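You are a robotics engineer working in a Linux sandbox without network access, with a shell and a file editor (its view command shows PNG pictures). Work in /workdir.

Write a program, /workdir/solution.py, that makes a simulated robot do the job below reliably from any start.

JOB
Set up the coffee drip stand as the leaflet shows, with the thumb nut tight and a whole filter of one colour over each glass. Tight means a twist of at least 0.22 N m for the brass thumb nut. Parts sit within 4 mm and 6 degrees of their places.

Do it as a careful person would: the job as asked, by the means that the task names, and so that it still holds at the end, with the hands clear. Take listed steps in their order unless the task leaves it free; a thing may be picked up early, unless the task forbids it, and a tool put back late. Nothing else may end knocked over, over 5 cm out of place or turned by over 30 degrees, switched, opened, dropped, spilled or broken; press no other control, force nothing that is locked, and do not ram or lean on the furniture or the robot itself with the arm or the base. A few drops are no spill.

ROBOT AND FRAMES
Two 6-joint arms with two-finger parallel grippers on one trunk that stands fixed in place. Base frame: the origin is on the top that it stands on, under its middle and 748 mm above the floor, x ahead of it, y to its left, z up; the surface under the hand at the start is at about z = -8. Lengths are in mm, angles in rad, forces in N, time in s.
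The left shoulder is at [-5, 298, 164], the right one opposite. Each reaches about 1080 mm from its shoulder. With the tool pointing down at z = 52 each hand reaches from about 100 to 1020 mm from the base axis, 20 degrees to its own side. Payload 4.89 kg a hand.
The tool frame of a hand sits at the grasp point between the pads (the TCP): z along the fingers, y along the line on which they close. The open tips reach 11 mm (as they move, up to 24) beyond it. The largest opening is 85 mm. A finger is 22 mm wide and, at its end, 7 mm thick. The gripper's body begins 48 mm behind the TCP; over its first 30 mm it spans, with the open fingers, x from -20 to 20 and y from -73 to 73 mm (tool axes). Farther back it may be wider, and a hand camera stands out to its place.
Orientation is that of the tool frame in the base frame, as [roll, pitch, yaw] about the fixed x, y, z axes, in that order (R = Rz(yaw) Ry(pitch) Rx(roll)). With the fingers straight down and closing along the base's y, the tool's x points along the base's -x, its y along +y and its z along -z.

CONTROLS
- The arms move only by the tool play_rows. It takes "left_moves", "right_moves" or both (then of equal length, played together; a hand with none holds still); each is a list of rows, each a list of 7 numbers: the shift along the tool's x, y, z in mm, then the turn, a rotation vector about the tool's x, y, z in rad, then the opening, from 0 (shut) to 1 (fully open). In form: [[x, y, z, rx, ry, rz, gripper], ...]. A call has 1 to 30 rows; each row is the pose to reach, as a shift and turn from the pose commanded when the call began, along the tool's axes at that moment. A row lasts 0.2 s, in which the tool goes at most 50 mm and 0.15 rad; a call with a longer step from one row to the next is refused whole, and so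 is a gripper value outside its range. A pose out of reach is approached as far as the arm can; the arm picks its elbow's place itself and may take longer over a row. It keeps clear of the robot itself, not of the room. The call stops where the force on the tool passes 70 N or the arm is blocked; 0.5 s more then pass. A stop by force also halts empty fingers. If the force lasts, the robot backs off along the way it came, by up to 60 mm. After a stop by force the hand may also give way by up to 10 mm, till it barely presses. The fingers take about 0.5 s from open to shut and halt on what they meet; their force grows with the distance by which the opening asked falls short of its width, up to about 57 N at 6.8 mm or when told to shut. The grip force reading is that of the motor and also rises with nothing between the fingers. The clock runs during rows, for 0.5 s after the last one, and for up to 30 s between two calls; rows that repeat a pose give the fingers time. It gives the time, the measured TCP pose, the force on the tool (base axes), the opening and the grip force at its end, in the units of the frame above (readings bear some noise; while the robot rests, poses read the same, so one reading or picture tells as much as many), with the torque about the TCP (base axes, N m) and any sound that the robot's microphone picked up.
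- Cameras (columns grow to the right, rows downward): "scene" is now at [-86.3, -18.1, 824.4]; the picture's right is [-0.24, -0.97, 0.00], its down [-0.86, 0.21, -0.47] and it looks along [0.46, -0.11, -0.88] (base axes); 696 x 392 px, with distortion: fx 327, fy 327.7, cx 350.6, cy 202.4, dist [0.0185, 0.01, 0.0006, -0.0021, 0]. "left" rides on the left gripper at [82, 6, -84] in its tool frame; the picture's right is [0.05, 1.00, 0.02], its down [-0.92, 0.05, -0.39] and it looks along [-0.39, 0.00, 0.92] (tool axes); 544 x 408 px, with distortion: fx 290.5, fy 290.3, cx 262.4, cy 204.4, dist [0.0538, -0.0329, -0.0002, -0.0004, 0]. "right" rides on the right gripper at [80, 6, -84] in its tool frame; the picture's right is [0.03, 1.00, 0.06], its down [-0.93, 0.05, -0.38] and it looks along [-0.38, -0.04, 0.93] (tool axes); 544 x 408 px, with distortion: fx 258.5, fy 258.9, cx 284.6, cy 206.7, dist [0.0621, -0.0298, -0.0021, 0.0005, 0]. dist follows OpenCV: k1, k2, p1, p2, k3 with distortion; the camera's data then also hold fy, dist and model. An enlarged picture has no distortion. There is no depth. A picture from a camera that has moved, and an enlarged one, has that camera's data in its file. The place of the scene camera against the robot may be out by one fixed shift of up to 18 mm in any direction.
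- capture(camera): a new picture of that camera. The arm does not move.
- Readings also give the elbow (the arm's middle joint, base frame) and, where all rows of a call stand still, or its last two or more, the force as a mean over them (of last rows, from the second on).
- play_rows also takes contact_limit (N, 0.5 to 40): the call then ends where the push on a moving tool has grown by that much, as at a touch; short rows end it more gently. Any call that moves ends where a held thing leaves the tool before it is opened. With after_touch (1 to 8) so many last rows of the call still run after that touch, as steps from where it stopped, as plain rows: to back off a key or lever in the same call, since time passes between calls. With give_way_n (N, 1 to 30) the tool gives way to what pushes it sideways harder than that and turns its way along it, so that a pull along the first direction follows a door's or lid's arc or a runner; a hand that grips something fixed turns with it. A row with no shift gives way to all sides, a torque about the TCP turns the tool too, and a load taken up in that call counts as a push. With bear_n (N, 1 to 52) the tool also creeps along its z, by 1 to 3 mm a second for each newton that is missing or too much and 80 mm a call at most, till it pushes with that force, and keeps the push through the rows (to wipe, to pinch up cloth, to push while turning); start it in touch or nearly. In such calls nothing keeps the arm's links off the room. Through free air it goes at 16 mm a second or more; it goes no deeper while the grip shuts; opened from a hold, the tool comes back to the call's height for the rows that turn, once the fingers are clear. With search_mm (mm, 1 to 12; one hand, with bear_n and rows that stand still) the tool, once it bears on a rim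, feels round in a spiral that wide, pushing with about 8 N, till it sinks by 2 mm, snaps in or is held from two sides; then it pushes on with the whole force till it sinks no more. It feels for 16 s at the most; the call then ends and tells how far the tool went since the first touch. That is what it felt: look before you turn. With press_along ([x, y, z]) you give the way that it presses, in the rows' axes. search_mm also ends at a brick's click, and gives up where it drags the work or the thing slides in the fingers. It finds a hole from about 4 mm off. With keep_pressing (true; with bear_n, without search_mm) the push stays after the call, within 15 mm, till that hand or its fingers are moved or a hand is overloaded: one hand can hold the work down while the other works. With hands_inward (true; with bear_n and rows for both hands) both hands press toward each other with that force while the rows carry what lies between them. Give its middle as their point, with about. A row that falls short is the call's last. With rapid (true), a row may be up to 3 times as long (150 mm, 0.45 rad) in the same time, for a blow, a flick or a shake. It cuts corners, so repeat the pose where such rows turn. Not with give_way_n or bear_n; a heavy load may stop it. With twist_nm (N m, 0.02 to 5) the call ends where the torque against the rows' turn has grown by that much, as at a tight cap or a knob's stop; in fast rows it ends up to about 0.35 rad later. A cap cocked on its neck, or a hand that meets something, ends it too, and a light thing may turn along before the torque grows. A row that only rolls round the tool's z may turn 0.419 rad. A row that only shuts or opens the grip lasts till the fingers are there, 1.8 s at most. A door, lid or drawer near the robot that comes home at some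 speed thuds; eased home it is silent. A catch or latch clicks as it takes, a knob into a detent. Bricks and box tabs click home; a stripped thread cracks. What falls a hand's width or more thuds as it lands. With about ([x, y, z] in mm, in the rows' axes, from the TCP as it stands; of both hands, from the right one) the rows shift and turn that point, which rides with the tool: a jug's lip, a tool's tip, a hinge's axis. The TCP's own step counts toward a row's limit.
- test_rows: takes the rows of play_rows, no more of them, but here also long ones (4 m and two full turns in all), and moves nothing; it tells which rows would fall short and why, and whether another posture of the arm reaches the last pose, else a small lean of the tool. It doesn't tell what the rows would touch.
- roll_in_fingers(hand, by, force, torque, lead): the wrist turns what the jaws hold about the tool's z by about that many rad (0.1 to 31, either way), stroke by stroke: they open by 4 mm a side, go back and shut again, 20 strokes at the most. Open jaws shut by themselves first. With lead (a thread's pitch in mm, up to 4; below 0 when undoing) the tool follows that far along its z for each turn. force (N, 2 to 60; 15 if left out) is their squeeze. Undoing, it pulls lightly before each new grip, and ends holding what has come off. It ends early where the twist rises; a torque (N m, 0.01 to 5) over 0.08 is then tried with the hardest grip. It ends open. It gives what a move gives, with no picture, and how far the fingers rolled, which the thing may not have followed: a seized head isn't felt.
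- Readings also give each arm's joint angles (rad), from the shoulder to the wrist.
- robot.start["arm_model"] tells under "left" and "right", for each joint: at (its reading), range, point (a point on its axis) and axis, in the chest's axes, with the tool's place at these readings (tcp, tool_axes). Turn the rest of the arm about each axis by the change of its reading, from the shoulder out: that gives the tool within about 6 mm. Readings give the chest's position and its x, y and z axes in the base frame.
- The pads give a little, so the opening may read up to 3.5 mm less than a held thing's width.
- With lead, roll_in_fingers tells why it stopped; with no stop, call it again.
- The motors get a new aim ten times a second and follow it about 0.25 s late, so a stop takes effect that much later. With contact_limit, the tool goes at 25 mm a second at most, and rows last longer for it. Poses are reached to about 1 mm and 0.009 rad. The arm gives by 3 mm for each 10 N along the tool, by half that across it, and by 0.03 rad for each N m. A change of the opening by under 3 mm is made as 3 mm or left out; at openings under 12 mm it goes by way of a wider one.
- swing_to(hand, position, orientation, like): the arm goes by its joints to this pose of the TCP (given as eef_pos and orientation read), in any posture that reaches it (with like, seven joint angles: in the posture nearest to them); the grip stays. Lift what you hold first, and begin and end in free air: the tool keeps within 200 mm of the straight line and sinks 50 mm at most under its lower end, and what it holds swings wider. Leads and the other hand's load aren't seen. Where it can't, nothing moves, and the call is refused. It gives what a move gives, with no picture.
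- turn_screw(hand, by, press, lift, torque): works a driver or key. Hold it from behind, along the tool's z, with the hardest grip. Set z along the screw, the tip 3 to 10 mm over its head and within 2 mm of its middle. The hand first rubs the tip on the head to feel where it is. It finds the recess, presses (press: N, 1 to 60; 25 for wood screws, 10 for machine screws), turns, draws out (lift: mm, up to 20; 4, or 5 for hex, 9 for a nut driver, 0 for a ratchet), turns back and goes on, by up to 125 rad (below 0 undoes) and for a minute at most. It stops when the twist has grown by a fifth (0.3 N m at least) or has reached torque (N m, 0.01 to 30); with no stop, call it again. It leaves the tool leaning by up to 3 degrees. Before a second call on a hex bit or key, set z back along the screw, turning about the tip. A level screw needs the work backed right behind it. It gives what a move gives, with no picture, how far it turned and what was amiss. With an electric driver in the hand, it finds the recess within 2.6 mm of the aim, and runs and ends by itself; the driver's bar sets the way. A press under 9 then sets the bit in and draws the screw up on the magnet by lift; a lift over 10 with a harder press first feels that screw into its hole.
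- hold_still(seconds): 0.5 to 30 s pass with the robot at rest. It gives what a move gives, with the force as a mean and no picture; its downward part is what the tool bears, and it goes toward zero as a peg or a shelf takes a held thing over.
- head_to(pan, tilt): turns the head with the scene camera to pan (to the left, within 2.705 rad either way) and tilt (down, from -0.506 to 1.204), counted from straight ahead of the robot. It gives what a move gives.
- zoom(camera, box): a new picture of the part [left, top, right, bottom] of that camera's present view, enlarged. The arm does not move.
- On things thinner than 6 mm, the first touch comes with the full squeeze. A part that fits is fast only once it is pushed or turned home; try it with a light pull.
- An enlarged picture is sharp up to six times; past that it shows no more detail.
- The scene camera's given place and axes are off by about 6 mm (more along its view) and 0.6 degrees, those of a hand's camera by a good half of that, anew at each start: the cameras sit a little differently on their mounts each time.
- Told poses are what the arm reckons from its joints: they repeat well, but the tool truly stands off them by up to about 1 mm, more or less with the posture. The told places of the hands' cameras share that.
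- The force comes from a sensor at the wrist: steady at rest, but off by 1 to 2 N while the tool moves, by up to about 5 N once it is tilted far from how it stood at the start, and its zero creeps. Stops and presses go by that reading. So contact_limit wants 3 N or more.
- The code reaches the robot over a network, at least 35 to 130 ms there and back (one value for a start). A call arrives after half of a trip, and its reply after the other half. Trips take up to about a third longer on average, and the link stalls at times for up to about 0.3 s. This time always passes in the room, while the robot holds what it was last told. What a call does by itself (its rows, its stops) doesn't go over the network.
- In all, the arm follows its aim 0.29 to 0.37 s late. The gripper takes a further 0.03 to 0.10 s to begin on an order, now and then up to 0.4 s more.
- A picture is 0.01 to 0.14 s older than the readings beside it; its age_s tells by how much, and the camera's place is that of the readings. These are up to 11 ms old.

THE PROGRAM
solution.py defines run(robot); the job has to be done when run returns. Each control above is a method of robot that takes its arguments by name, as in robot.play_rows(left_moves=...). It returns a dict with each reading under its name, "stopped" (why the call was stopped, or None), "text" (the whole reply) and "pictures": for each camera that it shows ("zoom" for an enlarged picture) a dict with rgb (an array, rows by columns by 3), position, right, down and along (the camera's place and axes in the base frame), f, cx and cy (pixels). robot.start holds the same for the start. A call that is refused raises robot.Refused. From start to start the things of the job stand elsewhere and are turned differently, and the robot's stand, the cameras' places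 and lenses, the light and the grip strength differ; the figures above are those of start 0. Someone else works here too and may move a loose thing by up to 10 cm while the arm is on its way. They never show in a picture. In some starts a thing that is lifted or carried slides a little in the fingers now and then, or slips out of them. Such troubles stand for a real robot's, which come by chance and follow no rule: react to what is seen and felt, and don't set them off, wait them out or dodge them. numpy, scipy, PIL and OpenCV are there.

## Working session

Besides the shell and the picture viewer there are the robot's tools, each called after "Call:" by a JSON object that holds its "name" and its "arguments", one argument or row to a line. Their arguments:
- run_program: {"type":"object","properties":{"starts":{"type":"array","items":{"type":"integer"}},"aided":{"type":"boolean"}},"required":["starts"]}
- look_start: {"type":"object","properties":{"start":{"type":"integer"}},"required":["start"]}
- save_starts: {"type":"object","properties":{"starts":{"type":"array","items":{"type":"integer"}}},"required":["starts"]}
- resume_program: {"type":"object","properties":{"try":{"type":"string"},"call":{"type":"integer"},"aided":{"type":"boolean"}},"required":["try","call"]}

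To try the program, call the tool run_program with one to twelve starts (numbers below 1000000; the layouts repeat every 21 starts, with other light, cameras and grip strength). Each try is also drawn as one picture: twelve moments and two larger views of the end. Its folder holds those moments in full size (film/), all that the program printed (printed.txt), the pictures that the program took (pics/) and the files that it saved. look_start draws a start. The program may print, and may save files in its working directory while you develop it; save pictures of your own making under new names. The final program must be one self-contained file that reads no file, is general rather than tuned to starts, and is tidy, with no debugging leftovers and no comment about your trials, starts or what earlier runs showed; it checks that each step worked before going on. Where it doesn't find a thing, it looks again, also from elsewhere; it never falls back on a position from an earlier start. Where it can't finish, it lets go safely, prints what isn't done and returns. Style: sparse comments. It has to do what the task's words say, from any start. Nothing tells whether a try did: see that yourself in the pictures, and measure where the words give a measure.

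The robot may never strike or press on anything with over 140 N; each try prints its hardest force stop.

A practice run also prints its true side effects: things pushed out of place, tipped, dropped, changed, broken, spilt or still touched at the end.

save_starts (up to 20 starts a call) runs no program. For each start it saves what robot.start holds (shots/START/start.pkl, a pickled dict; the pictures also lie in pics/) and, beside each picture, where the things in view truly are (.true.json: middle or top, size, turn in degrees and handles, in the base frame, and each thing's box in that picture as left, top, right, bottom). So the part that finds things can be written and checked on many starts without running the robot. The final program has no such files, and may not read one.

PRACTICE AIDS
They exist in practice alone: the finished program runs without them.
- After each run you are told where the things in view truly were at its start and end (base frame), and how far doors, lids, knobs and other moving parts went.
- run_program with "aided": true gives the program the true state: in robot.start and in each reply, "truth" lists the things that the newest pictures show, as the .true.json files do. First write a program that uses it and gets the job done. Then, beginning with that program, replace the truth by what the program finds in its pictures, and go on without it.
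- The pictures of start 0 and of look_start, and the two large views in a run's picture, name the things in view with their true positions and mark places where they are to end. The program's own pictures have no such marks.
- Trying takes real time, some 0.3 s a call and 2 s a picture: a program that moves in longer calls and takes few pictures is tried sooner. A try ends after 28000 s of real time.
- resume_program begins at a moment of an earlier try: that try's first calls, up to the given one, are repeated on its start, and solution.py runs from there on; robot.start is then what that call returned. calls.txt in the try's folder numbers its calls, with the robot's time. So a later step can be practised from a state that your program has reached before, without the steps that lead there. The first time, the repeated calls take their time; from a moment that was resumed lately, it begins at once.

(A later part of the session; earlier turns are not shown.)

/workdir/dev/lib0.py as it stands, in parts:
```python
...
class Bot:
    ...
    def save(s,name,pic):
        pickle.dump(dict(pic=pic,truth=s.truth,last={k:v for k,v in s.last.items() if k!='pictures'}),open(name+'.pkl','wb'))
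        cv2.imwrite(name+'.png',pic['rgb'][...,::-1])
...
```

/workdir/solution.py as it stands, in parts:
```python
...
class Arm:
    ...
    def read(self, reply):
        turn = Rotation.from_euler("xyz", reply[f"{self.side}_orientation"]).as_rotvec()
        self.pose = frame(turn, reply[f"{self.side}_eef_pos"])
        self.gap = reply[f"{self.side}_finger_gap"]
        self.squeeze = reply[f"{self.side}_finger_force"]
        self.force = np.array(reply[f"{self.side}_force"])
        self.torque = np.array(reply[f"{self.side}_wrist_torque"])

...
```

Call:
{"name": "run_program", "arguments": {
  "starts": [2101,2103,2106,2107,2110,2113,2115,2116,2117,2118,2119,2120]
}}

```text
start 2101: the program ran to its end; ended at 752 s after 503 calls; force stops 0; side effects: none; picture: runs/039_start2101/film.png
truly, at the start (base frame, mm): phin stand base middle [442.0, -184.0, 64.0], turned -79.0 degrees; filter bridge middle [221.0, -195.0, 1.0], turned 28.0 degrees; red phin saucer middle [244.0, 15.0, 9.0], turned 131.0 degrees; red phin chamber middle [241.0, 247.0, 24.0], turned -101.0 degrees; red phin press middle [340.0, 96.0, 12.0], turned -55.0 degrees; red phin lid middle [263.0, 114.0, 13.0], turned -47.0 degrees; tasting glass middle [338.0, 204.0, 37.0], turned -48.0 degrees; green phin saucer middle [376.0, -430.0, 8.0], turned -161.0 degrees; green phin press middle [332.0, -680.0, 11.0], turned 149.0 degrees; tasting glass middle [419.0, -635.0, 37.0], turned -112.0 degrees; brass thumb nut middle [271.0, 178.0, 7.0], turned 121.0 degrees; drip stand leaflet middle [670.0, -83.0, 127.0], turned -80.0 degrees; yellow t-shirt middle [612.0, 333.0, 41.0], its own corners (two of the hem, then the upper outer ends) [[686.0, 289.0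, -4.0], [657.0, 348.0, -5.0], [587.0, 444.0, -5.0], [689.0, 370.0, -5.0]], the middle of its top edge [614.0, 389.0, 66.0], 12% lying open
truly, at the end (base frame, mm): phin stand base middle [442.0, -183.0, 64.0], turned -79.0 degrees; filter bridge middle [441.0, -184.0, 116.0], turned 101.0 degrees; red phin saucer middle [427.0, -105.0, 125.0], turned 112.0 degrees; red phin chamber middle [427.0, -105.0, 150.0], turned -136.0 degrees; red phin lid middle [428.0, -105.0, 184.0], turned -50.0 degrees; tasting glass middle [458.0, -263.0, 51.0], turned -80.0 degrees; green phin saucer middle [458.0, -262.0, 125.0], turned -134.0 degrees; green phin chamber middle [457.0, -262.0, 150.0], turned -119.0 degrees; green phin lid middle [456.0, -262.0, 184.0], turned 30.0 degrees; tasting glass middle [425.0, -104.0, 51.0], turned 4.0 degrees; brass thumb nut middle [442.0, -183.0, 130.0], turned 93.0 degrees
green press: it had to be worked loose first
The drip stand is set up.

start 2103: the program ran to its end; ended at 621 s after 436 calls; force stops 0; side effects: none; picture: runs/039_start2103/film.png
truly, at the start (base frame, mm): phin stand base middle [386.0, 178.0, 63.0], turned -92.0 degrees; filter bridge middle [260.0, 182.0, -2.0], turned -99.0 degrees; red phin saucer middle [282.0, -15.0, 6.0], turned -72.0 degrees; red phin chamber middle [298.0, 624.0, 22.0], turned -127.0 degrees; red phin press middle [375.0, 460.0, 10.0], turned -133.0 degrees; tasting glass middle [392.0, 610.0, 35.0], turned -3.0 degrees; green phin saucer middle [287.0, 403.0, 6.0], turned 151.0 degrees; green phin chamber middle [191.0, -237.0, 26.0], turned -24.0 degrees; green phin press middle [303.0, -96.0, 10.0], turned 117.0 degrees; green phin lid middle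 [240.0, -120.0, 10.0], turned -106.0 degrees; tasting glass middle [278.0, -225.0, 35.0], turned -20.0 degrees; brass thumb nut middle [386.0, 673.0, 4.0], turned -166.0 degrees; drip stand leaflet middle [634.0, 116.0, 125.0], turned -78.0 degrees; navy parts tray middle [259.0, -147.0, -2.0], turned -98.0 degrees; teal shorts middle [623.0, -287.0, 26.0], its own corners (two of the hem, then the upper outer ends) [[579.0, -272.0, -6.0], [576.0, -403.0, -7.0], [681.0, -410.0, -2.0], [719.0, -265.0, -6.0]], the middle of its top edge [637.0, -364.0, -6.0], 18% lying open
truly, at the end (base frame, mm): phin stand base middle [386.0, 178.0, 63.0], turned -92.0 degrees; filter bridge middle [386.0, 178.0, 115.0], turned -92.0 degrees; red phin saucer middle [388.0, 259.0, 125.0], turned -36.0 degrees; red phin chamber middle [388.0, 259.0, 150.0], turned 156.0 degrees; red phin lid middle [389.0, 259.0, 184.0], turned -126.0 degrees; tasting glass middle [384.0, 96.0, 49.0], turned -109.0 degrees; green phin saucer middle [383.0, 96.0, 125.0], turned 92.0 degrees; green phin chamber middle [383.0, 96.0, 150.0], turned 4.0 degrees; green phin lid middle [383.0, 95.0, 184.0], turned -94.0 degrees; tasting glass middle [388.0, 260.0, 49.0], turned 22.0 degrees; brass thumb nut middle [386.0, 178.0, 130.0], turned -65.0 degrees
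The drip stand is set up.

start 2106: the program ran to its end; ended at 689 s after 477 calls; force stops 0; side effects: none; picture: runs/039_start2106/film.png
truly, at the start (base frame, mm): phin stand base middle [433.0, -146.0, 59.0], turned 167.0 degrees; filter bridge middle [185.0, -295.0, 0.0], turned -80.0 degrees; red phin saucer middle [259.0, -4.0, 8.0], turned -146.0 degrees; red phin chamber middle [286.0, 156.0, 22.0], turned 180.0 degrees; red phin press middle [287.0, 78.0, 11.0], turned 80.0 degrees; red phin lid middle [194.0, 113.0, 12.0], turned 89.0 degrees; tasting glass middle [187.0, 232.0, 34.0], turned 6.0 degrees; green phin saucer middle [393.0, -416.0, 8.0], turned -94.0 degrees; green phin press middle [296.0, -419.0, 11.0], turned 66.0 degrees; green phin lid middle [287.0, -518.0, 18.0], turned 175.0 degrees; brass thumb nut middle [248.0, 229.0, 6.0], turned 73.0 degrees; yellow t-shirt middle [555.0, 337.0, 41.0], its own corners (two of the hem, then the upper outer ends) [[633.0, 299.0, -4.0], [599.0, 355.0, -5.0], [521.0, 445.0, -5.0], [629.0, 380.0, -5.0]], the middle of its top edge [552.0, 393.0, 66.0], 12% lying open; drip stand leaflet middle [680.0, -128.0, 127.0], turned -79.0 degrees; navy parts tray middle [359.0, -528.0, 1.0], turned -79.0 degrees; teal shorts middle [732.0, -581.0, 28.0], its own corners (two of the hem, then the upper outer ends) [[686.0, -579.0, -4.0], [720.0, -705.0, -4.0], [822.0, -684.0, 0.0], [818.0, -533.0, -4.0]], the middle of its top edge [767.0, -651.0, -4.0], 18% lying open
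truly, at the end (base frame, mm): phin stand base middle [433.0, -146.0, 59.0], turned 167.0 degrees; filter bridge middle [433.0, -146.0, 107.0], turned 167.0 degrees; red phin saucer middle [505.0, -163.0, 116.0], turned -154.0 degrees; red phin chamber middle [504.0, -163.0, 139.0], turned 168.0 degrees; red phin lid middle [505.0, -163.0, 170.0], turned 92.0 degrees; tasting glass middle [360.0, -130.0, 47.0], turned -2.0 degrees; green phin saucer middle [361.0, -130.0, 116.0], turned -47.0 degrees; green phin chamber middle [361.0, -130.0, 139.0], turned 139.0 degrees; green phin lid middle [361.0, -129.0, 170.0], turned -127.0 degrees; brass thumb nut middle [433.0, -146.0, 121.0], turned 165.0 degrees
red saucer: the fingers met something on their way
The drip stand is set up.

start 2107: the program ran to its end; ended at 653 s after 458 calls; force stops 0; side effects: none; picture: runs/039_start2107/film.png
truly, at the start (base frame, mm): phin stand base middle [383.0, 234.0, 61.0], turned 8.0 degrees; filter bridge middle [192.0, 179.0, 0.0], turned -85.0 degrees; green phin saucer middle [280.0, -5.0, 15.0], turned 102.0 degrees; green phin chamber middle [123.0, -86.0, 19.0], turned -8.0 degrees; green phin press middle [288.0, -136.0, 12.0], turned 97.0 degrees; green phin lid middle [211.0, -181.0, 12.0], turned -152.0 degrees; tasting glass middle [275.0, 655.0, 35.0], turned -26.0 degrees; red phin saucer middle [233.0, 429.0, 7.0], turned -81.0 degrees; red phin chamber middle [204.0, 587.0, 23.0], turned 22.0 degrees; red phin press middle [263.0, 566.0, 11.0], turned -3.0 degrees; tasting glass middle [158.0, -266.0, 35.0], turned -29.0 degrees; drip stand leaflet middle [643.0, 191.0, 127.0], turned -87.0 degrees; navy parts tray middle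 [242.0, -156.0, 0.0], turned -104.0 degrees
truly, at the end (base frame, mm): phin stand base middle [382.0, 234.0, 61.0], turned 8.0 degrees; filter bridge middle [383.0, 234.0, 111.0], turned 8.0 degrees; green phin saucer middle [308.0, 223.0, 119.0], turned 139.0 degrees; green phin chamber middle [308.0, 224.0, 143.0], turned -11.0 degrees; green phin lid middle [309.0, 224.0, 176.0], turned -117.0 degrees; tasting glass middle [459.0, 246.0, 48.0], turned -108.0 degrees; red phin saucer middle [459.0, 245.0, 119.0], turned -134.0 degrees; red phin chamber middle [460.0, 244.0, 143.0], turned -73.0 degrees; red phin press middle [461.0, 245.0, 146.0], turned -67.0 degrees; red phin lid middle [461.0, 244.0, 176.0], turned -4.0 degrees; tasting glass middle [306.0, 224.0, 48.0], turned 54.0 degrees; brass thumb nut middle [382.0, 234.0, 124.0], turned -136.0 degrees
The drip stand is set up.

start 2110: the program ran to its end; ended at 649 s after 437 calls; force stops 0; side effects: none; picture: runs/039_start2110/film.png
truly, at the start (base frame, mm): phin stand base middle [421.0, 170.0, 64.0], turned -103.0 degrees; filter bridge middle [242.0, 178.0, -2.0], turned -104.0 degrees; red phin saucer middle [290.0, 388.0, 5.0], turned -111.0 degrees; red phin chamber middle [371.0, 552.0, 22.0], turned 36.0 degrees; red phin press middle [260.0, -107.0, 10.0], turned 126.0 degrees; red phin lid middle [200.0, -184.0, 10.0], turned -31.0 degrees; tasting glass middle [297.0, 573.0, 36.0], turned 119.0 degrees; green phin saucer middle [225.0, -39.0, 5.0], turned -100.0 degrees; green phin chamber middle [49.0, -216.0, 18.0], turned 60.0 degrees; green phin press middle [371.0, 482.0, 10.0], turned 15.0 degrees; green phin lid middle [281.0, 475.0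, 10.0], turned -126.0 degrees; tasting glass middle [289.0, -277.0, 36.0], turned -140.0 degrees; brass thumb nut middle [331.0, 635.0, 4.0], turned 136.0 degrees; drip stand leaflet middle [654.0, 189.0, 124.0], turned -102.0 degrees; navy parts tray middle [236.0, -159.0, -3.0], turned -84.0 degrees
truly, at the end (base frame, mm): phin stand base middle [421.0, 171.0, 64.0], turned -103.0 degrees; filter bridge middle [421.0, 171.0, 118.0], turned -104.0 degrees; red phin saucer middle [441.0, 252.0, 128.0], turned -138.0 degrees; red phin chamber middle [441.0, 252.0, 154.0], turned -8.0 degrees; red phin lid middle [442.0, 252.0, 189.0], turned -27.0 degrees; tasting glass middle [441.0, 254.0, 50.0], turned 31.0 degrees; green phin saucer middle [402.0, 89.0, 128.0], turned -76.0 degrees; green phin chamber middle [402.0, 89.0, 154.0], turned 45.0 degrees; green phin press middle [402.0, 90.0, 158.0], turned -43.0 degrees; green phin lid middle [402.0, 90.0, 189.0], turned 160.0 degrees; tasting glass middle [401.0, 88.0, 50.0], turned -94.0 degrees; brass thumb nut middle [421.0, 171.0, 133.0], turned 44.0 degrees
The drip stand is set up.

start 2113: the program ran to its end; ended at 679 s after 474 calls; force stops 0; side effects: none; picture: runs/039_start2113/film.png
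truly, at the start (base frame, mm): phin stand base middle [392.0, 225.0, 64.0], turned -99.0 degrees; filter bridge middle [224.0, 261.0, 0.0], turned -95.0 degrees; green phin saucer middle [209.0, -12.0, 7.0], turned 171.0 degrees; green phin chamber middle [216.0, -201.0, 23.0], turned -89.0 degrees; green phin press middle [308.0, -57.0, 11.0], turned 20.0 degrees; green phin lid middle [115.0, -107.0, 8.0], turned 147.0 degrees; tasting glass middle [281.0, 602.0, 40.0], turned -87.0 degrees; red phin chamber middle [188.0, 635.0, 26.0], turned -19.0 degrees; red phin press middle [518.0, 514.0, 8.0], turned -72.0 degrees; tasting glass middle [285.0, -217.0, 36.0], turned -92.0 degrees; brass thumb nut middle [233.0, 670.0, 7.0], turned -177.0 degrees; drip stand leaflet middle [642.0, 184.0, 126.0], turned -82.0 degrees; yellow t-shirt middle [593.0, 701.0, 40.0], its own corners (two of the hem, then the upper outer ends) [[665.0, 652.0, -5.0], [639.0, 713.0, -5.0], [575.0, 813.0, -5.0], [673.0, 733.0, -5.0]], the middle of its top edge [598.0, 756.0, 65.0], 12% lying open; navy parts tray middle [259.0, -124.0, -1.0], turned -89.0 degrees; teal shorts middle [640.0, -233.0, 27.0], its own corners (two of the hem, then the upper outer ends) [[594.0, -224.0, -5.0], [610.0, -354.0, -5.0], [714.0, -347.0, -1.0], [732.0, -198.0, -4.0]], the middle of its top edge [665.0, -307.0, -5.0], 18% lying open
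truly, at the end (base frame, mm): phin stand base middle [392.0, 225.0, 64.0], turned -99.0 degrees; filter bridge middle [392.0, 225.0, 115.0], turned -99.0 degrees; green phin saucer middle [404.0, 304.0, 124.0], turned -130.0 degrees; green phin chamber middle [404.0, 304.0, 149.0], turned -54.0 degrees; green phin lid middle [404.0, 303.0, 183.0], turned 153.0 degrees; tasting glass middle [405.0, 305.0, 50.0], turned -111.0 degrees; red phin saucer middle [379.0, 146.0, 124.0], turned -134.0 degrees; red phin chamber middle [378.0, 146.0, 149.0], turned -134.0 degrees; red phin press middle [379.0, 145.0, 153.0], turned -130.0 degrees; red phin lid middle [378.0, 146.0, 183.0], turned -89.0 degrees; tasting glass middle [379.0, 145.0, 50.0], turned -54.0 degrees; brass thumb nut middle [392.0, 225.0, 129.0], turned -61.0 degrees
red press: it has moved
The drip stand is set up.

start 2115: the program ran to its end; ended at 675 s after 454 calls; force stops 0; side effects: none; picture: runs/039_start2115/film.png
truly, at the start (base frame, mm): phin stand base middle [390.0, 140.0, 72.0], turned 145.0 degrees; filter bridge middle [207.0, 152.0, 6.0], turned -104.0 degrees; red phin saucer middle [282.0, 358.0, 13.0], turned -59.0 degrees; red phin chamber middle [316.0, 501.0, 30.0], turned 131.0 degrees; red phin press middle [343.0, 420.0, 18.0], turned 176.0 degrees; red phin lid middle [360.0, 341.0, 19.0], turned -55.0 degrees; tasting glass middle [127.0, -268.0, 44.0], turned 18.0 degrees; green phin saucer middle [242.0, -91.0, 13.0], turned -19.0 degrees; green phin chamber middle [393.0, 512.0, 30.0], turned -168.0 degrees; green phin press middle [244.0, -179.0, 18.0], turned 128.0 degrees; green phin lid middle [-42.0, -117.0, 14.0], turned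 -10.0 degrees; tasting glass middle [205.0, -276.0, 44.0], turned -137.0 degrees; brass thumb nut middle [285.0, 449.0, 12.0], turned 11.0 degrees; drip stand leaflet middle [638.0, 64.0, 132.0], turned -99.0 degrees; slate parts tray middle [329.0, 463.0, 5.0], turned -102.0 degrees; yellow t-shirt middle [681.0, 544.0, 45.0], its own corners (two of the hem, then the upper outer ends) [[741.0, 481.0, 0.0], [728.0, 546.0, 0.0], [686.0, 657.0, 0.0], [765.0, 559.0, 0.0]], the middle of its top edge [698.0, 597.0, 71.0], 12% lying open
truly, at the end (base frame, mm): phin stand base middle [389.0, 141.0, 72.0], turned 145.0 degrees; filter bridge middle [390.0, 141.0, 125.0], turned -35.0 degrees; red phin saucer middle [458.0, 92.0, 135.0], turned -106.0 degrees; red phin chamber middle [459.0, 92.0, 161.0], turned 66.0 degrees; red phin press middle [459.0, 94.0, 164.0], turned 123.0 degrees; red phin lid middle [459.0, 93.0, 196.0], turned -91.0 degrees; tasting glass middle [458.0, 93.0, 58.0], turned 28.0 degrees; green phin saucer middle [322.0, 189.0, 135.0], turned -2.0 degrees; green phin chamber middle [321.0, 189.0, 160.0], turned 141.0 degrees; green phin lid middle [322.0, 189.0, 196.0], turned -44.0 degrees; tasting glass middle [321.0, 190.0, 58.0], turned -82.0 degrees; brass thumb nut middle [389.0, 141.0, 140.0], turned -23.0 degrees
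The drip stand is set up.

start 2116: the program ran to its end; ended at 731 s after 482 calls; force stops 0; side effects: none; picture: runs/039_start2116/film.png
truly, at the start (base frame, mm): phin stand base middle [459.0, -136.0, 59.0], turned 12.0 degrees; filter bridge middle [272.0, -72.0, 2.0], turned -90.0 degrees; red phin saucer middle [264.0, 126.0, 9.0], turned -57.0 degrees; red phin chamber middle [235.0, 304.0, 24.0], turned -84.0 degrees; red phin press middle [330.0, 165.0, 13.0], turned 174.0 degrees; red phin lid middle [244.0, 212.0, 13.0], turned -14.0 degrees; tasting glass middle [308.0, 301.0, 35.0], turned -141.0 degrees; green phin saucer middle [339.0, -276.0, 14.0], turned -170.0 degrees; green phin chamber middle [317.0, -476.0, 24.0], turned 60.0 degrees; green phin press middle [381.0, -404.0, 13.0], turned 74.0 degrees; tasting glass middle [424.0, -511.0, 35.0], turned -141.0 degrees; brass thumb nut middle [215.0, 376.0, 8.0], turned -95.0 degrees; yellow t-shirt middle [595.0, 437.0, 42.0], its own corners (two of the hem, then the upper outer ends) [[671.0, 396.0, -3.0], [640.0, 454.0, -3.0], [566.0, 547.0, -3.0], [671.0, 477.0, -3.0]], the middle of its top edge [595.0, 493.0, 68.0], 12% lying open; navy parts tray middle [357.0, -418.0, 3.0], turned -82.0 degrees; teal shorts middle [731.0, -487.0, 30.0], its own corners (two of the hem, then the upper outer ends) [[684.0, -484.0, -2.0], [712.0, -611.0, -2.0], [815.0, -594.0, 2.0], [819.0, -444.0, -2.0]], the middle of its top edge [762.0, -559.0, -2.0], 18% lying open; slate parts tray middle [268.0, 243.0, 3.0], turned -82.0 degrees
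truly, at the end (base frame, mm): phin stand base middle [460.0, -137.0, 59.0], turned 11.0 degrees; filter bridge middle [460.0, -137.0, 105.0], turned -169.0 degrees; red phin saucer middle [390.0, -152.0, 113.0], turned -80.0 degrees; red phin chamber middle [390.0, -151.0, 136.0], turned -132.0 degrees; red phin lid middle [391.0, -151.0, 166.0], turned -49.0 degrees; tasting glass middle [531.0, -124.0, 47.0], turned -156.0 degrees; green phin saucer middle [530.0, -125.0, 113.0], turned -141.0 degrees; green phin chamber middle [531.0, -125.0, 136.0], turned 117.0 degrees; green phin lid middle [531.0, -125.0, 166.0], turned 18.0 degrees; tasting glass middle [390.0, -152.0, 47.0], turned -85.0 degrees; brass thumb nut middle [460.0, -137.0, 118.0], turned 89.0 degrees
green chamber: it has moved
The drip stand is set up.

start 2117: the program ran to its end; ended at 640 s after 445 calls; force stops 0; side effects: none; picture: runs/039_start2117/film.png
truly, at the start (base frame, mm): phin stand base middle [402.0, 171.0, 62.0], turned -137.0 degrees; filter bridge middle [202.0, 173.0, 5.0], turned -87.0 degrees; green phin saucer middle [219.0, 403.0, 11.0], turned -162.0 degrees; green phin chamber middle [215.0, 612.0, 26.0], turned 63.0 degrees; green phin press middle [310.0, 358.0, 16.0], turned -2.0 degrees; green phin lid middle [-1.0, -116.0, 12.0], turned 76.0 degrees; tasting glass middle [317.0, 534.0, 38.0], turned -84.0 degrees; red phin saucer middle [269.0, -47.0, 12.0], turned 176.0 degrees; red phin chamber middle [194.0, -277.0, 26.0], turned 24.0 degrees; red phin press middle [250.0, -325.0, 16.0], turned -158.0 degrees; tasting glass middle [294.0, -267.0, 38.0], turned -120.0 degrees; brass thumb nut middle [253.0, 656.0,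 10.0], turned 168.0 degrees; drip stand leaflet middle [645.0, 146.0, 132.0], turned -87.0 degrees; navy parts tray middle [239.0, -188.0, 5.0], turned -92.0 degrees; yellow t-shirt middle [601.0, 645.0, 45.0], its own corners (two of the hem, then the upper outer ends) [[671.0, 594.0, 0.0], [647.0, 656.0, 0.0], [586.0, 757.0, 0.0], [681.0, 675.0, 0.0]], the middle of its top edge [608.0, 700.0, 71.0], 12% lying open
truly, at the end (base frame, mm): phin stand base middle [402.0, 171.0, 62.0], turned -137.0 degrees; filter bridge middle [401.0, 171.0, 108.0], turned -137.0 degrees; green phin saucer middle [454.0, 220.0, 116.0], turned 166.0 degrees; green phin chamber middle [455.0, 220.0, 139.0], turned -29.0 degrees; green phin lid middle [455.0, 220.0, 169.0], turned 45.0 degrees; tasting glass middle [455.0, 219.0, 50.0], turned -132.0 degrees; red phin saucer middle [349.0, 122.0, 116.0], turned -157.0 degrees; red phin chamber middle [349.0, 121.0, 139.0], turned 67.0 degrees; red phin lid middle [349.0, 121.0, 169.0], turned 132.0 degrees; tasting glass middle [350.0, 122.0, 50.0], turned -77.0 degrees; brass thumb nut middle [402.0, 171.0, 121.0], turned 84.0 degrees
The drip stand is set up.

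start 2118: the program ran to its end; ended at 694 s after 465 calls; force stops 0; side effects: none; picture: runs/039_start2118/film.png
truly, at the start (base frame, mm): phin stand base middle [369.0, 243.0, 60.0], turned -85.0 degrees; filter bridge middle [143.0, 222.0, -3.0], turned 32.0 degrees; green phin saucer middle [313.0, -21.0, 6.0], turned 137.0 degrees; green phin chamber middle [165.0, -168.0, 21.0], turned -109.0 degrees; green phin press middle [259.0, -164.0, 9.0], turned -70.0 degrees; green phin lid middle [59.0, -130.0, 6.0], turned -140.0 degrees; tasting glass middle [347.0, 626.0, 33.0], turned -95.0 degrees; red phin saucer middle [234.0, 435.0, 11.0], turned 119.0 degrees; red phin chamber middle [260.0, 643.0, 21.0], turned -95.0 degrees; red phin press middle [335.0, 447.0, 9.0], turned -84.0 degrees; red phin lid middle [255.0, 561.0, 10.0], turned -95.0 degrees; tasting glass middle [230.0, -226.0, 33.0], turned -10.0 degrees; brass thumb nut middle [368.0, 704.0, 5.0], turned 120.0 degrees; drip stand leaflet middle [593.0, 229.0, 124.0], turned -105.0 degrees; navy parts tray middle [230.0, -115.0, -2.0], turned -109.0 degrees
truly, at the end (base frame, mm): phin stand base middle [369.0, 242.0, 60.0], turned -85.0 degrees; filter bridge middle [369.0, 242.0, 110.0], turned 95.0 degrees; green phin saucer middle [363.0, 320.0, 119.0], turned -168.0 degrees; green phin chamber middle [362.0, 321.0, 143.0], turned -124.0 degrees; green phin lid middle [363.0, 321.0, 176.0], turned 180.0 degrees; tasting glass middle [362.0, 320.0, 46.0], turned -150.0 degrees; red phin saucer middle [376.0, 163.0, 119.0], turned 48.0 degrees; red phin chamber middle [376.0, 163.0, 143.0], turned 170.0 degrees; red phin lid middle [375.0, 162.0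, 176.0], turned -179.0 degrees; tasting glass middle [376.0, 164.0, 46.0], turned 41.0 degrees; brass thumb nut middle [369.0, 242.0, 124.0], turned 60.0 degrees
clear glass: it has moved
red chamber: the left arm did not get there: stopped in row 6 (left hand): the held thing left the tool; the commanded pose is now the measured one
The drip stand is set up.

start 2119: the program ran to its end; ended at 656 s after 468 calls; force stops 0; side effects: none; picture: runs/039_start2119/film.png
truly, at the start (base frame, mm): phin stand base middle [471.0, -189.0, 62.0], turned -13.0 degrees; filter bridge middle [283.0, -226.0, 0.0], turned -81.0 degrees; green phin saucer middle [358.0, -427.0, 12.0], turned -108.0 degrees; green phin chamber middle [234.0, 205.0, 23.0], turned 100.0 degrees; green phin press middle [430.0, -524.0, 12.0], turned 22.0 degrees; green phin lid middle [219.0, -495.0, 8.0], turned 167.0 degrees; tasting glass middle [324.0, 158.0, 36.0], turned -86.0 degrees; red phin saucer middle [309.0, 11.0, 7.0], turned -82.0 degrees; red phin press middle [344.0, 82.0, 12.0], turned 32.0 degrees; red phin lid middle [249.0, 88.0, 12.0], turned -81.0 degrees; tasting glass middle [447.0, -590.0, 36.0], turned 106.0 degrees; brass thumb nut middle [343.0, 232.0, 7.0], turned 98.0 degrees; yellow t-shirt middle [626.0, 292.0, 41.0], its own corners (two of the hem, then the upper outer ends) [[702.0, 250.0, -4.0], [671.0, 308.0, -4.0], [599.0, 402.0, -5.0], [703.0, 331.0, -5.0]], the middle of its top edge [627.0, 348.0, 66.0], 12% lying open; teal shorts middle [752.0, -634.0, 28.0], its own corners (two of the hem, then the upper outer ends) [[706.0, -630.0, -4.0], [733.0, -758.0, -4.0], [836.0, -742.0, 0.0], [841.0, -592.0, -3.0]], the middle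 of its top edge [783.0, -706.0, -4.0], 18% lying open; navy parts tray middle [396.0, -560.0, 0.0], turned -83.0 degrees
truly, at the end (base frame, mm): phin stand base middle [471.0, -189.0, 62.0], turned -13.0 degrees; filter bridge middle [471.0, -189.0, 112.0], turned -13.0 degrees; green phin saucer middle [396.0, -171.0, 121.0], turned -47.0 degrees; green phin chamber middle [397.0, -171.0, 144.0], turned 72.0 degrees; green phin lid middle [396.0, -171.0, 177.0], turned -117.0 degrees; tasting glass middle [396.0, -172.0, 49.0], turned 140.0 degrees; red phin saucer middle [547.0, -206.0, 121.0], turned -112.0 degrees; red phin chamber middle [546.0, -206.0, 144.0], turned -115.0 degrees; red phin lid middle [545.0, -206.0, 177.0], turned -42.0 degrees; tasting glass middle [547.0, -206.0, 49.0], turned 153.0 degrees; brass thumb nut middle [471.0, -189.0, 126.0], turned 59.0 degrees
green chamber: it has moved
The drip stand is set up.

start 2120: the program ran to its end; ended at 800 s after 574 calls; force stops 0; side effects: none; picture: runs/039_start2120/film.png
truly, at the start (base frame, mm): phin stand base middle [381.0, 203.0, 68.0], turned -101.0 degrees; filter bridge middle [229.0, 200.0, 2.0], turned -105.0 degrees; red phin saucer middle [254.0, 409.0, 14.0], turned 91.0 degrees; red phin chamber middle [345.0, 416.0, 26.0], turned 3.0 degrees; red phin press middle [341.0, 515.0, 14.0], turned 49.0 degrees; red phin lid middle [266.0, 547.0, 16.0], turned -103.0 degrees; tasting glass middle [372.0, 588.0, 40.0], turned -97.0 degrees; green phin saucer middle [252.0, -21.0, 9.0], turned -37.0 degrees; green phin chamber middle [76.0, -147.0, 22.0], turned 12.0 degrees; green phin press middle [290.0, -132.0, 14.0], turned -2.0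 degrees; green phin lid middle [224.0, -121.0, 15.0], turned -87.0 degrees; tasting glass middle [294.0, -229.0, 40.0], turned -106.0 degrees; brass thumb nut middle [317.0, 603.0, 8.0], turned -2.0 degrees; drip stand leaflet middle [615.0, 197.0, 128.0], turned -107.0 degrees; navy parts tray middle [266.0, -130.0, 2.0], turned -87.0 degrees; teal shorts middle [581.0, -290.0, 29.0], its own corners (two of the hem, then the upper outer ends) [[538.0, -274.0, -3.0], [531.0, -404.0, -3.0], [635.0, -416.0, 1.0], [678.0, -272.0, -2.0]], the middle of its top edge [593.0, -368.0, -3.0], 18% lying open
truly, at the end (base frame, mm): phin stand base middle [381.0, 204.0, 68.0], turned -101.0 degrees; filter bridge middle [381.0, 204.0, 121.0], turned -102.0 degrees; red phin saucer middle [397.0, 287.0, 131.0], turned 50.0 degrees; red phin chamber middle [397.0, 286.0, 157.0], turned -25.0 degrees; red phin press middle [398.0, 287.0, 160.0], turned 3.0 degrees; red phin lid middle [397.0, 286.0, 192.0], turned -161.0 degrees; tasting glass middle [365.0, 122.0, 54.0], turned 147.0 degrees; green phin saucer middle [364.0, 123.0, 131.0], turned -8.0 degrees; green phin chamber middle [363.0, 123.0, 157.0], turned -4.0 degrees; green phin lid middle [363.0, 123.0, 192.0], turned -84.0 degrees; tasting glass middle [397.0, 286.0, 54.0], turned -72.0 degrees; brass thumb nut middle [381.0, 204.0, 136.0], turned -140.0 degrees
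green press: it has moved
The drip stand is set up.
```

```bash
cd /workdir && ls runs | tail -15 && wc -l solution.py && python -c "import ast;ast.parse(open('solution.py').read())" && grep -nE "open\(|pickle|truth|imwrite|\.save\(" solution.py; for d in runs/039_start*; do echo "== $d"; cat $d/printed.txt | tail -15; done
```

```text
038_start1063
038_start1064
038_start1068
039_start2101
039_start2103
039_start2106
039_start2107
039_start2110
039_start2113
039_start2115
039_start2116
039_start2117
039_start2118
039_start2119
039_start2120
1529 solution.py
== runs/039_start2101
green press: it had to be worked loose first
The drip stand is set up.
== runs/039_start2103
The drip stand is set up.
== runs/039_start2106
red saucer: the fingers met something on their way
The drip stand is set up.
== runs/039_start2107
The drip stand is set up.
== runs/039_start2110
The drip stand is set up.
== runs/039_start2113
red press: it has moved
The drip stand is set up.
== runs/039_start2115
The drip stand is set up.
== runs/039_start2116
green chamber: it has moved
The drip stand is set up.
== runs/039_start2117
The drip stand is set up.
== runs/039_start2118
clear glass: it has moved
red chamber: the left arm did not get there: stopped in row 6 (left hand): the held thing left the tool; the commanded pose is now the measured one
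The drip stand is set up.
== runs/039_start2119
green chamber: it has moved
The drip stand is set up.
== runs/039_start2120
green press: it has moved
The drip stand is set up.
```

```bash
cd /workdir && ls runs/039_start2120 runs/039_start2101 | head -40
```

```text
runs/039_start2101:
calls.txt
film
film.png
pics
printed.txt
solution.py

runs/039_start2120:
calls.txt
film
film.png
pics
printed.txt
solution.py
```

View /workdir/runs/039_start2120/film.png

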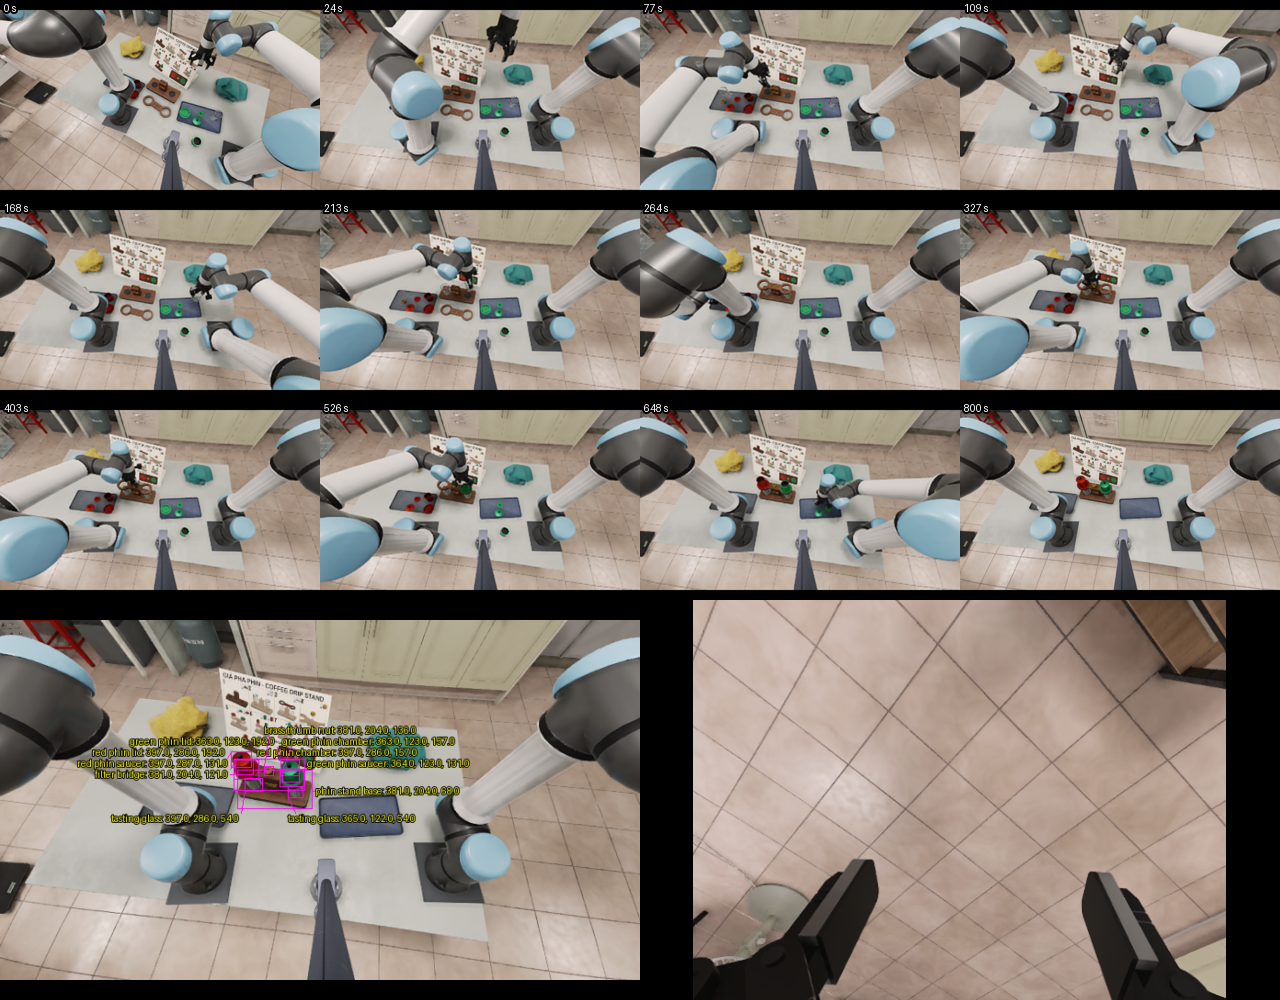

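View /workdir/runs/039_start2118/film.png

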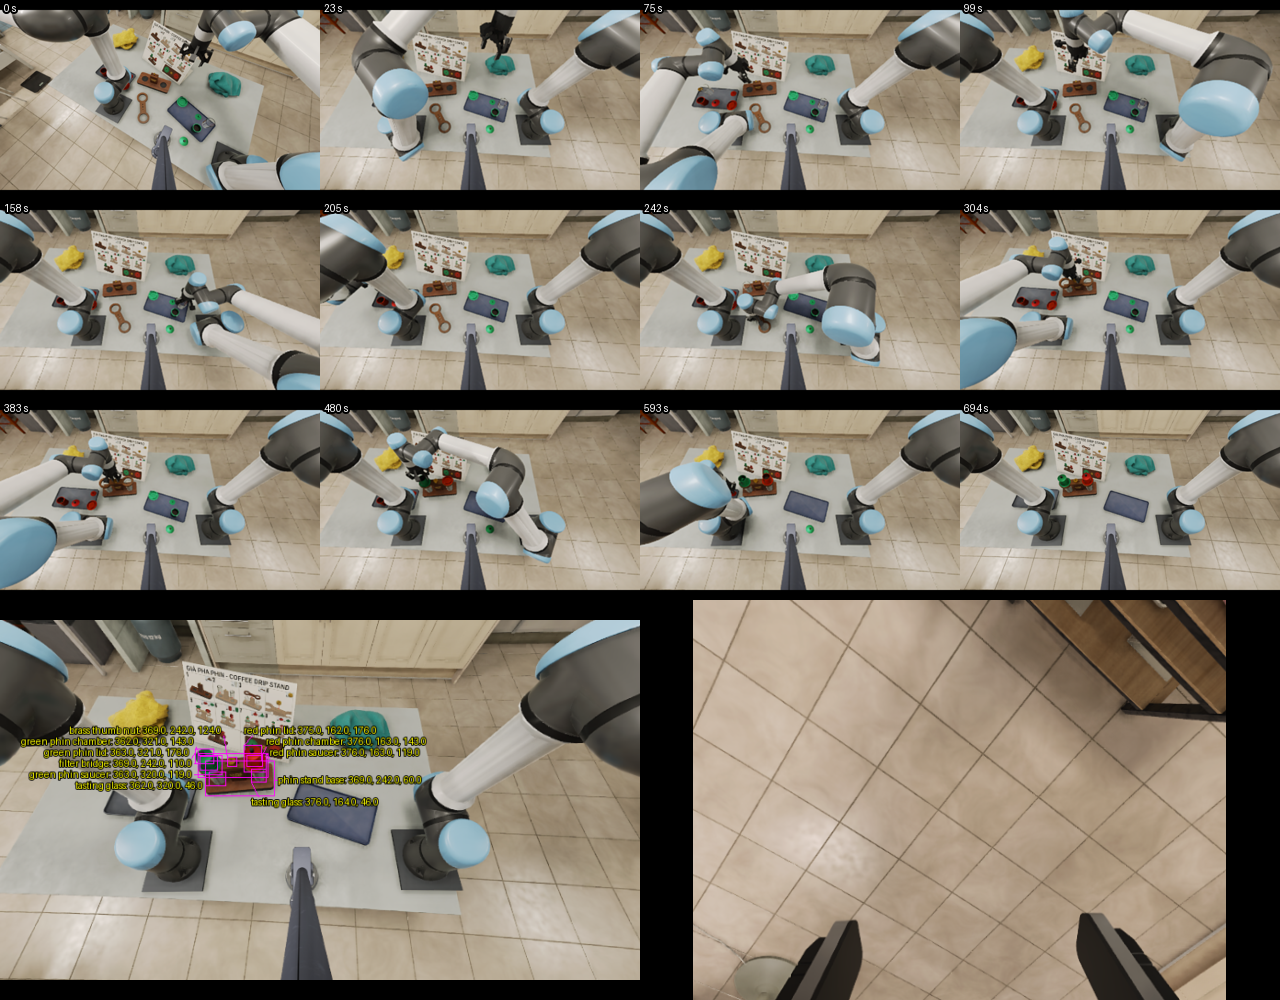

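```bash
cd /workdir && cmp solution.py runs/039_start2120/solution.py && echo same; for d in runs/039_start*; do echo "$d $(tail -1 $d/calls.txt | cut -c1-100)"; done; grep -n "#" solution.py | head -60
```

```text
same
runs/039_start2101 503 752.4 s play_rows
runs/039_start2103 436 621.3 s play_rows
runs/039_start2106 477 688.5 s play_rows
runs/039_start2107 458 652.9 s play_rows
runs/039_start2110 437 649.4 s play_rows
runs/039_start2113 474 678.5 s play_rows
runs/039_start2115 454 674.5 s play_rows
runs/039_start2116 482 731.0 s play_rows
runs/039_start2117 445 639.7 s play_rows
runs/039_start2118 465 693.7 s play_rows
runs/039_start2119 468 656.1 s play_rows
runs/039_start2120 574 800.0 s play_rows
21:# ---------------------------------------------------------------- geometry
93:# ---------------------------------------------------------------- shapes
97:# An upright prism: a rectangle of half sides hx, hy about (x, 0), grown by a radius r0..r1.
100:# Measures of the kit at scale 1, from the middle of each thing's underside.
128:# The gold lettering on the front of the post.
131:# The outer part of a press's plate.
134:# Width between the pads, heights for the fingertips, and the most that the hand should lean.
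142:# Height of a part's underside on the stand; how far above that it can first touch, and when it counts as in.
150:# Tilts in degrees at which a toppled part comes to rest.
301:# ---------------------------------------------------------------- pictures
303:# Hue in degrees and saturation, each from and to.
307:# How far a fit may shift (mm) and turn (rad) a thing about x, y and z, and change its scale.
318:# Scores from which a sighting is worth a closer look, bears out an earlier one, and is believed by itself.
538:        # Half of such an outline is found at any corner, so the faintest side counts.
637:# ---------------------------------------------------------------- arms
760:            # The shoulder sweeps so low round the foot that it can meet a tall part.
887:# ---------------------------------------------------------------- the job
969:    # ------------------------------------------------------------ moving
1003:    # ------------------------------------------------------------ finding
1187:        # Seen from the lettered front, the base's x runs to the right; from here on it points to the green end.
1195:    # ------------------------------------------------------------ handling
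1353:            # Held from beneath, it is laid down with its top away from the arm, where the hand can get at that.
```

```bash
cd /workdir && ls runs/039_start2118/film runs/039_start2118/pics | head -60; sed -n 1140,1195p solution.py; python - <<'E'
from PIL import Image
import glob
for f in sorted(glob.glob('runs/039_start2118/film/*'))[:20]:
    try: print(f, Image.open(f).size)
    except Exception as e: pass
E
```

```text
runs/039_start2118/film:
00_0s.png
01_23s.png
02_75s.png
03_99s.png
04_158s.png
05_205s.png
06_242s.png
07_304s.png
08_383s.png
09_480s.png
10_593s.png
11_694s.png

runs/039_start2118/pics:
000_left.json
000_left.png
000_right.json
000_right.png
000_scene.json
000_scene.png
002_scene.json
002_scene.png
003_zoom.json
003_zoom.png
004_zoom.json
004_zoom.png
005_zoom.json
005_zoom.png
011_zoom.json
011_zoom.png
012_zoom.json
012_zoom.png
015_zoom.json
015_zoom.png
016_zoom.json
016_zoom.png
020_zoom.json
020_zoom.png
021_zoom.json
021_zoom.png
024_zoom.json
024_zoom.png
025_zoom.json
025_zoom.png
030_zoom.json
030_zoom.png
031_zoom.json
031_zoom.png
034_zoom.json
034_zoom.png
035_zoom.json
035_zoom.png
039_zoom.json
039_zoom.png
040_zoom.json
040_zoom.png
043_zoom.json
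043_zoom.png
044_zoom.json
        distance = 250
        for tipped in (0, -0.25, 0.3, 0):
            self.go_view(part.middle, distance, lean + tipped)
            views = [*earlier, self.arm.look(part.hull())]
            found = refine(part, views, LOOSE, self.things(part))
            if part.accept(found):
                return views
            earlier = ()
            around = self.seek(part, [self.arm.look(box=WHOLE)], part.middle + patch_of(150, 100))
            part.accept(likeliest(found, around), FAINT)
            distance = 250 if around.score > SURE else 430
        if not part.seated:
            part.false_leads.append(part.at(part.pose))
            part.pose = None
        raise Trouble("it is not where it was")

    def is_still_there(self, part, freedom, others):
        """Whether a picture from where the hand is shows a part about where it was, which it measures anew."""
        found = refine(part, [self.arm.look(part.hull())], freedom, others)
        return part.accept(found, FAINT if part is self.arm.load else STILL)

    def check_unmoved(self, part):
        """A picture from where the hand is, which has to show a part in its place unless something hides that."""
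        view, others = self.arm.look(part.hull()), self.things(part)
        hidden = view.shows(part.hull(), others).sum() < 0.6 * view.shows(part.hull()).sum()
        if not hidden and refine(part, [view], LOOSE, others).score < STILL:
            raise Trouble("it has moved")
        return view

    def prepare(self):
        self.find_glasses_by_feet()
        for arm in self.arms:
            arm.rise(max(0, 340 - arm.pose[2, 3]), 44)
        while self.base.pose is None:
            if self.surveys == 3:
                raise Trouble("the stand's base was not found")
            self.survey()
            found = likeliest(*(search(self.base, [view], SEARCH_SPOTS, self.base.resting(0), UNMEASURED)
                                for view in self.hand_views + self.scene_views))
            if self.base.accept(found, FAINT):
                self.base.scale = found.thing.scale
        panel = self.find_panel()
        self.fixtures.append(leaflet_behind(panel))
        views = self.calibrate_arms()
        found = search(panel, self.hand_views, panel.middle[None], [shift(*-panel.middle) @ panel.pose], UNMEASURED)
        if found.score > SURE:
            self.fixtures[-1] = leaflet_behind(found.thing)
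        # Seen from the lettered front, the base's x runs to the right; from here on it points to the green end.
        turned = self.base.pose @ spin(np.pi)
        if panel.pose[1, 0] * (self.lettering(self.base.pose, views) - self.lettering(turned, views)) > 0:
            self.base.pose = turned
        self.find_parts()
        self.parts[:2] = sorted(self.parts[:2], key=lambda glass: np.inf if glass.pose is None else
                                min(norm(glass.middle - arm.foot) for arm in self.arms))

    # ------------------------------------------------------------ handling
runs/039_start2118/film/00_0s.png (640, 400)
runs/039_start2118/film/01_23s.png (640, 400)
runs/039_start2118/film/02_75s.png (640, 400)
runs/039_start2118/film/03_99s.png (640, 400)
runs/039_start2118/film/04_158s.png (640, 400)
runs/039_start2118/film/05_205s.png (640, 400)
runs/039_start2118/film/06_242s.png (640, 400)
runs/039_start2118/film/07_304s.png (640, 400)
runs/039_start2118/film/08_383s.png (640, 400)
runs/039_start2118/film/09_480s.png (640, 400)
runs/039_start2118/film/10_593s.png (640, 400)
runs/039_start2118/film/11_694s.png (640, 400)
```

```bash
cd /workdir && python - <<'E'
from PIL import Image, ImageDraw
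import glob
ds=sorted(glob.glob('runs/039_start*'))
W=Image.new('RGB',(4*480,3*400))
for i,d in enumerate(ds):
    f=sorted(glob.glob(d+'/film/11_*'))[0]
    im=Image.open(f).convert('RGB').crop((160,20,460,270)).resize((480,400),Image.LANCZOS)
    ImageDraw.Draw(im).text((5,5),d[-4:],fill='yellow')
    W.paste(im,((i%4)*480,(i//4)*400))
W.save('/tmp/ends039.png')
E
```

```text
(no output)
```

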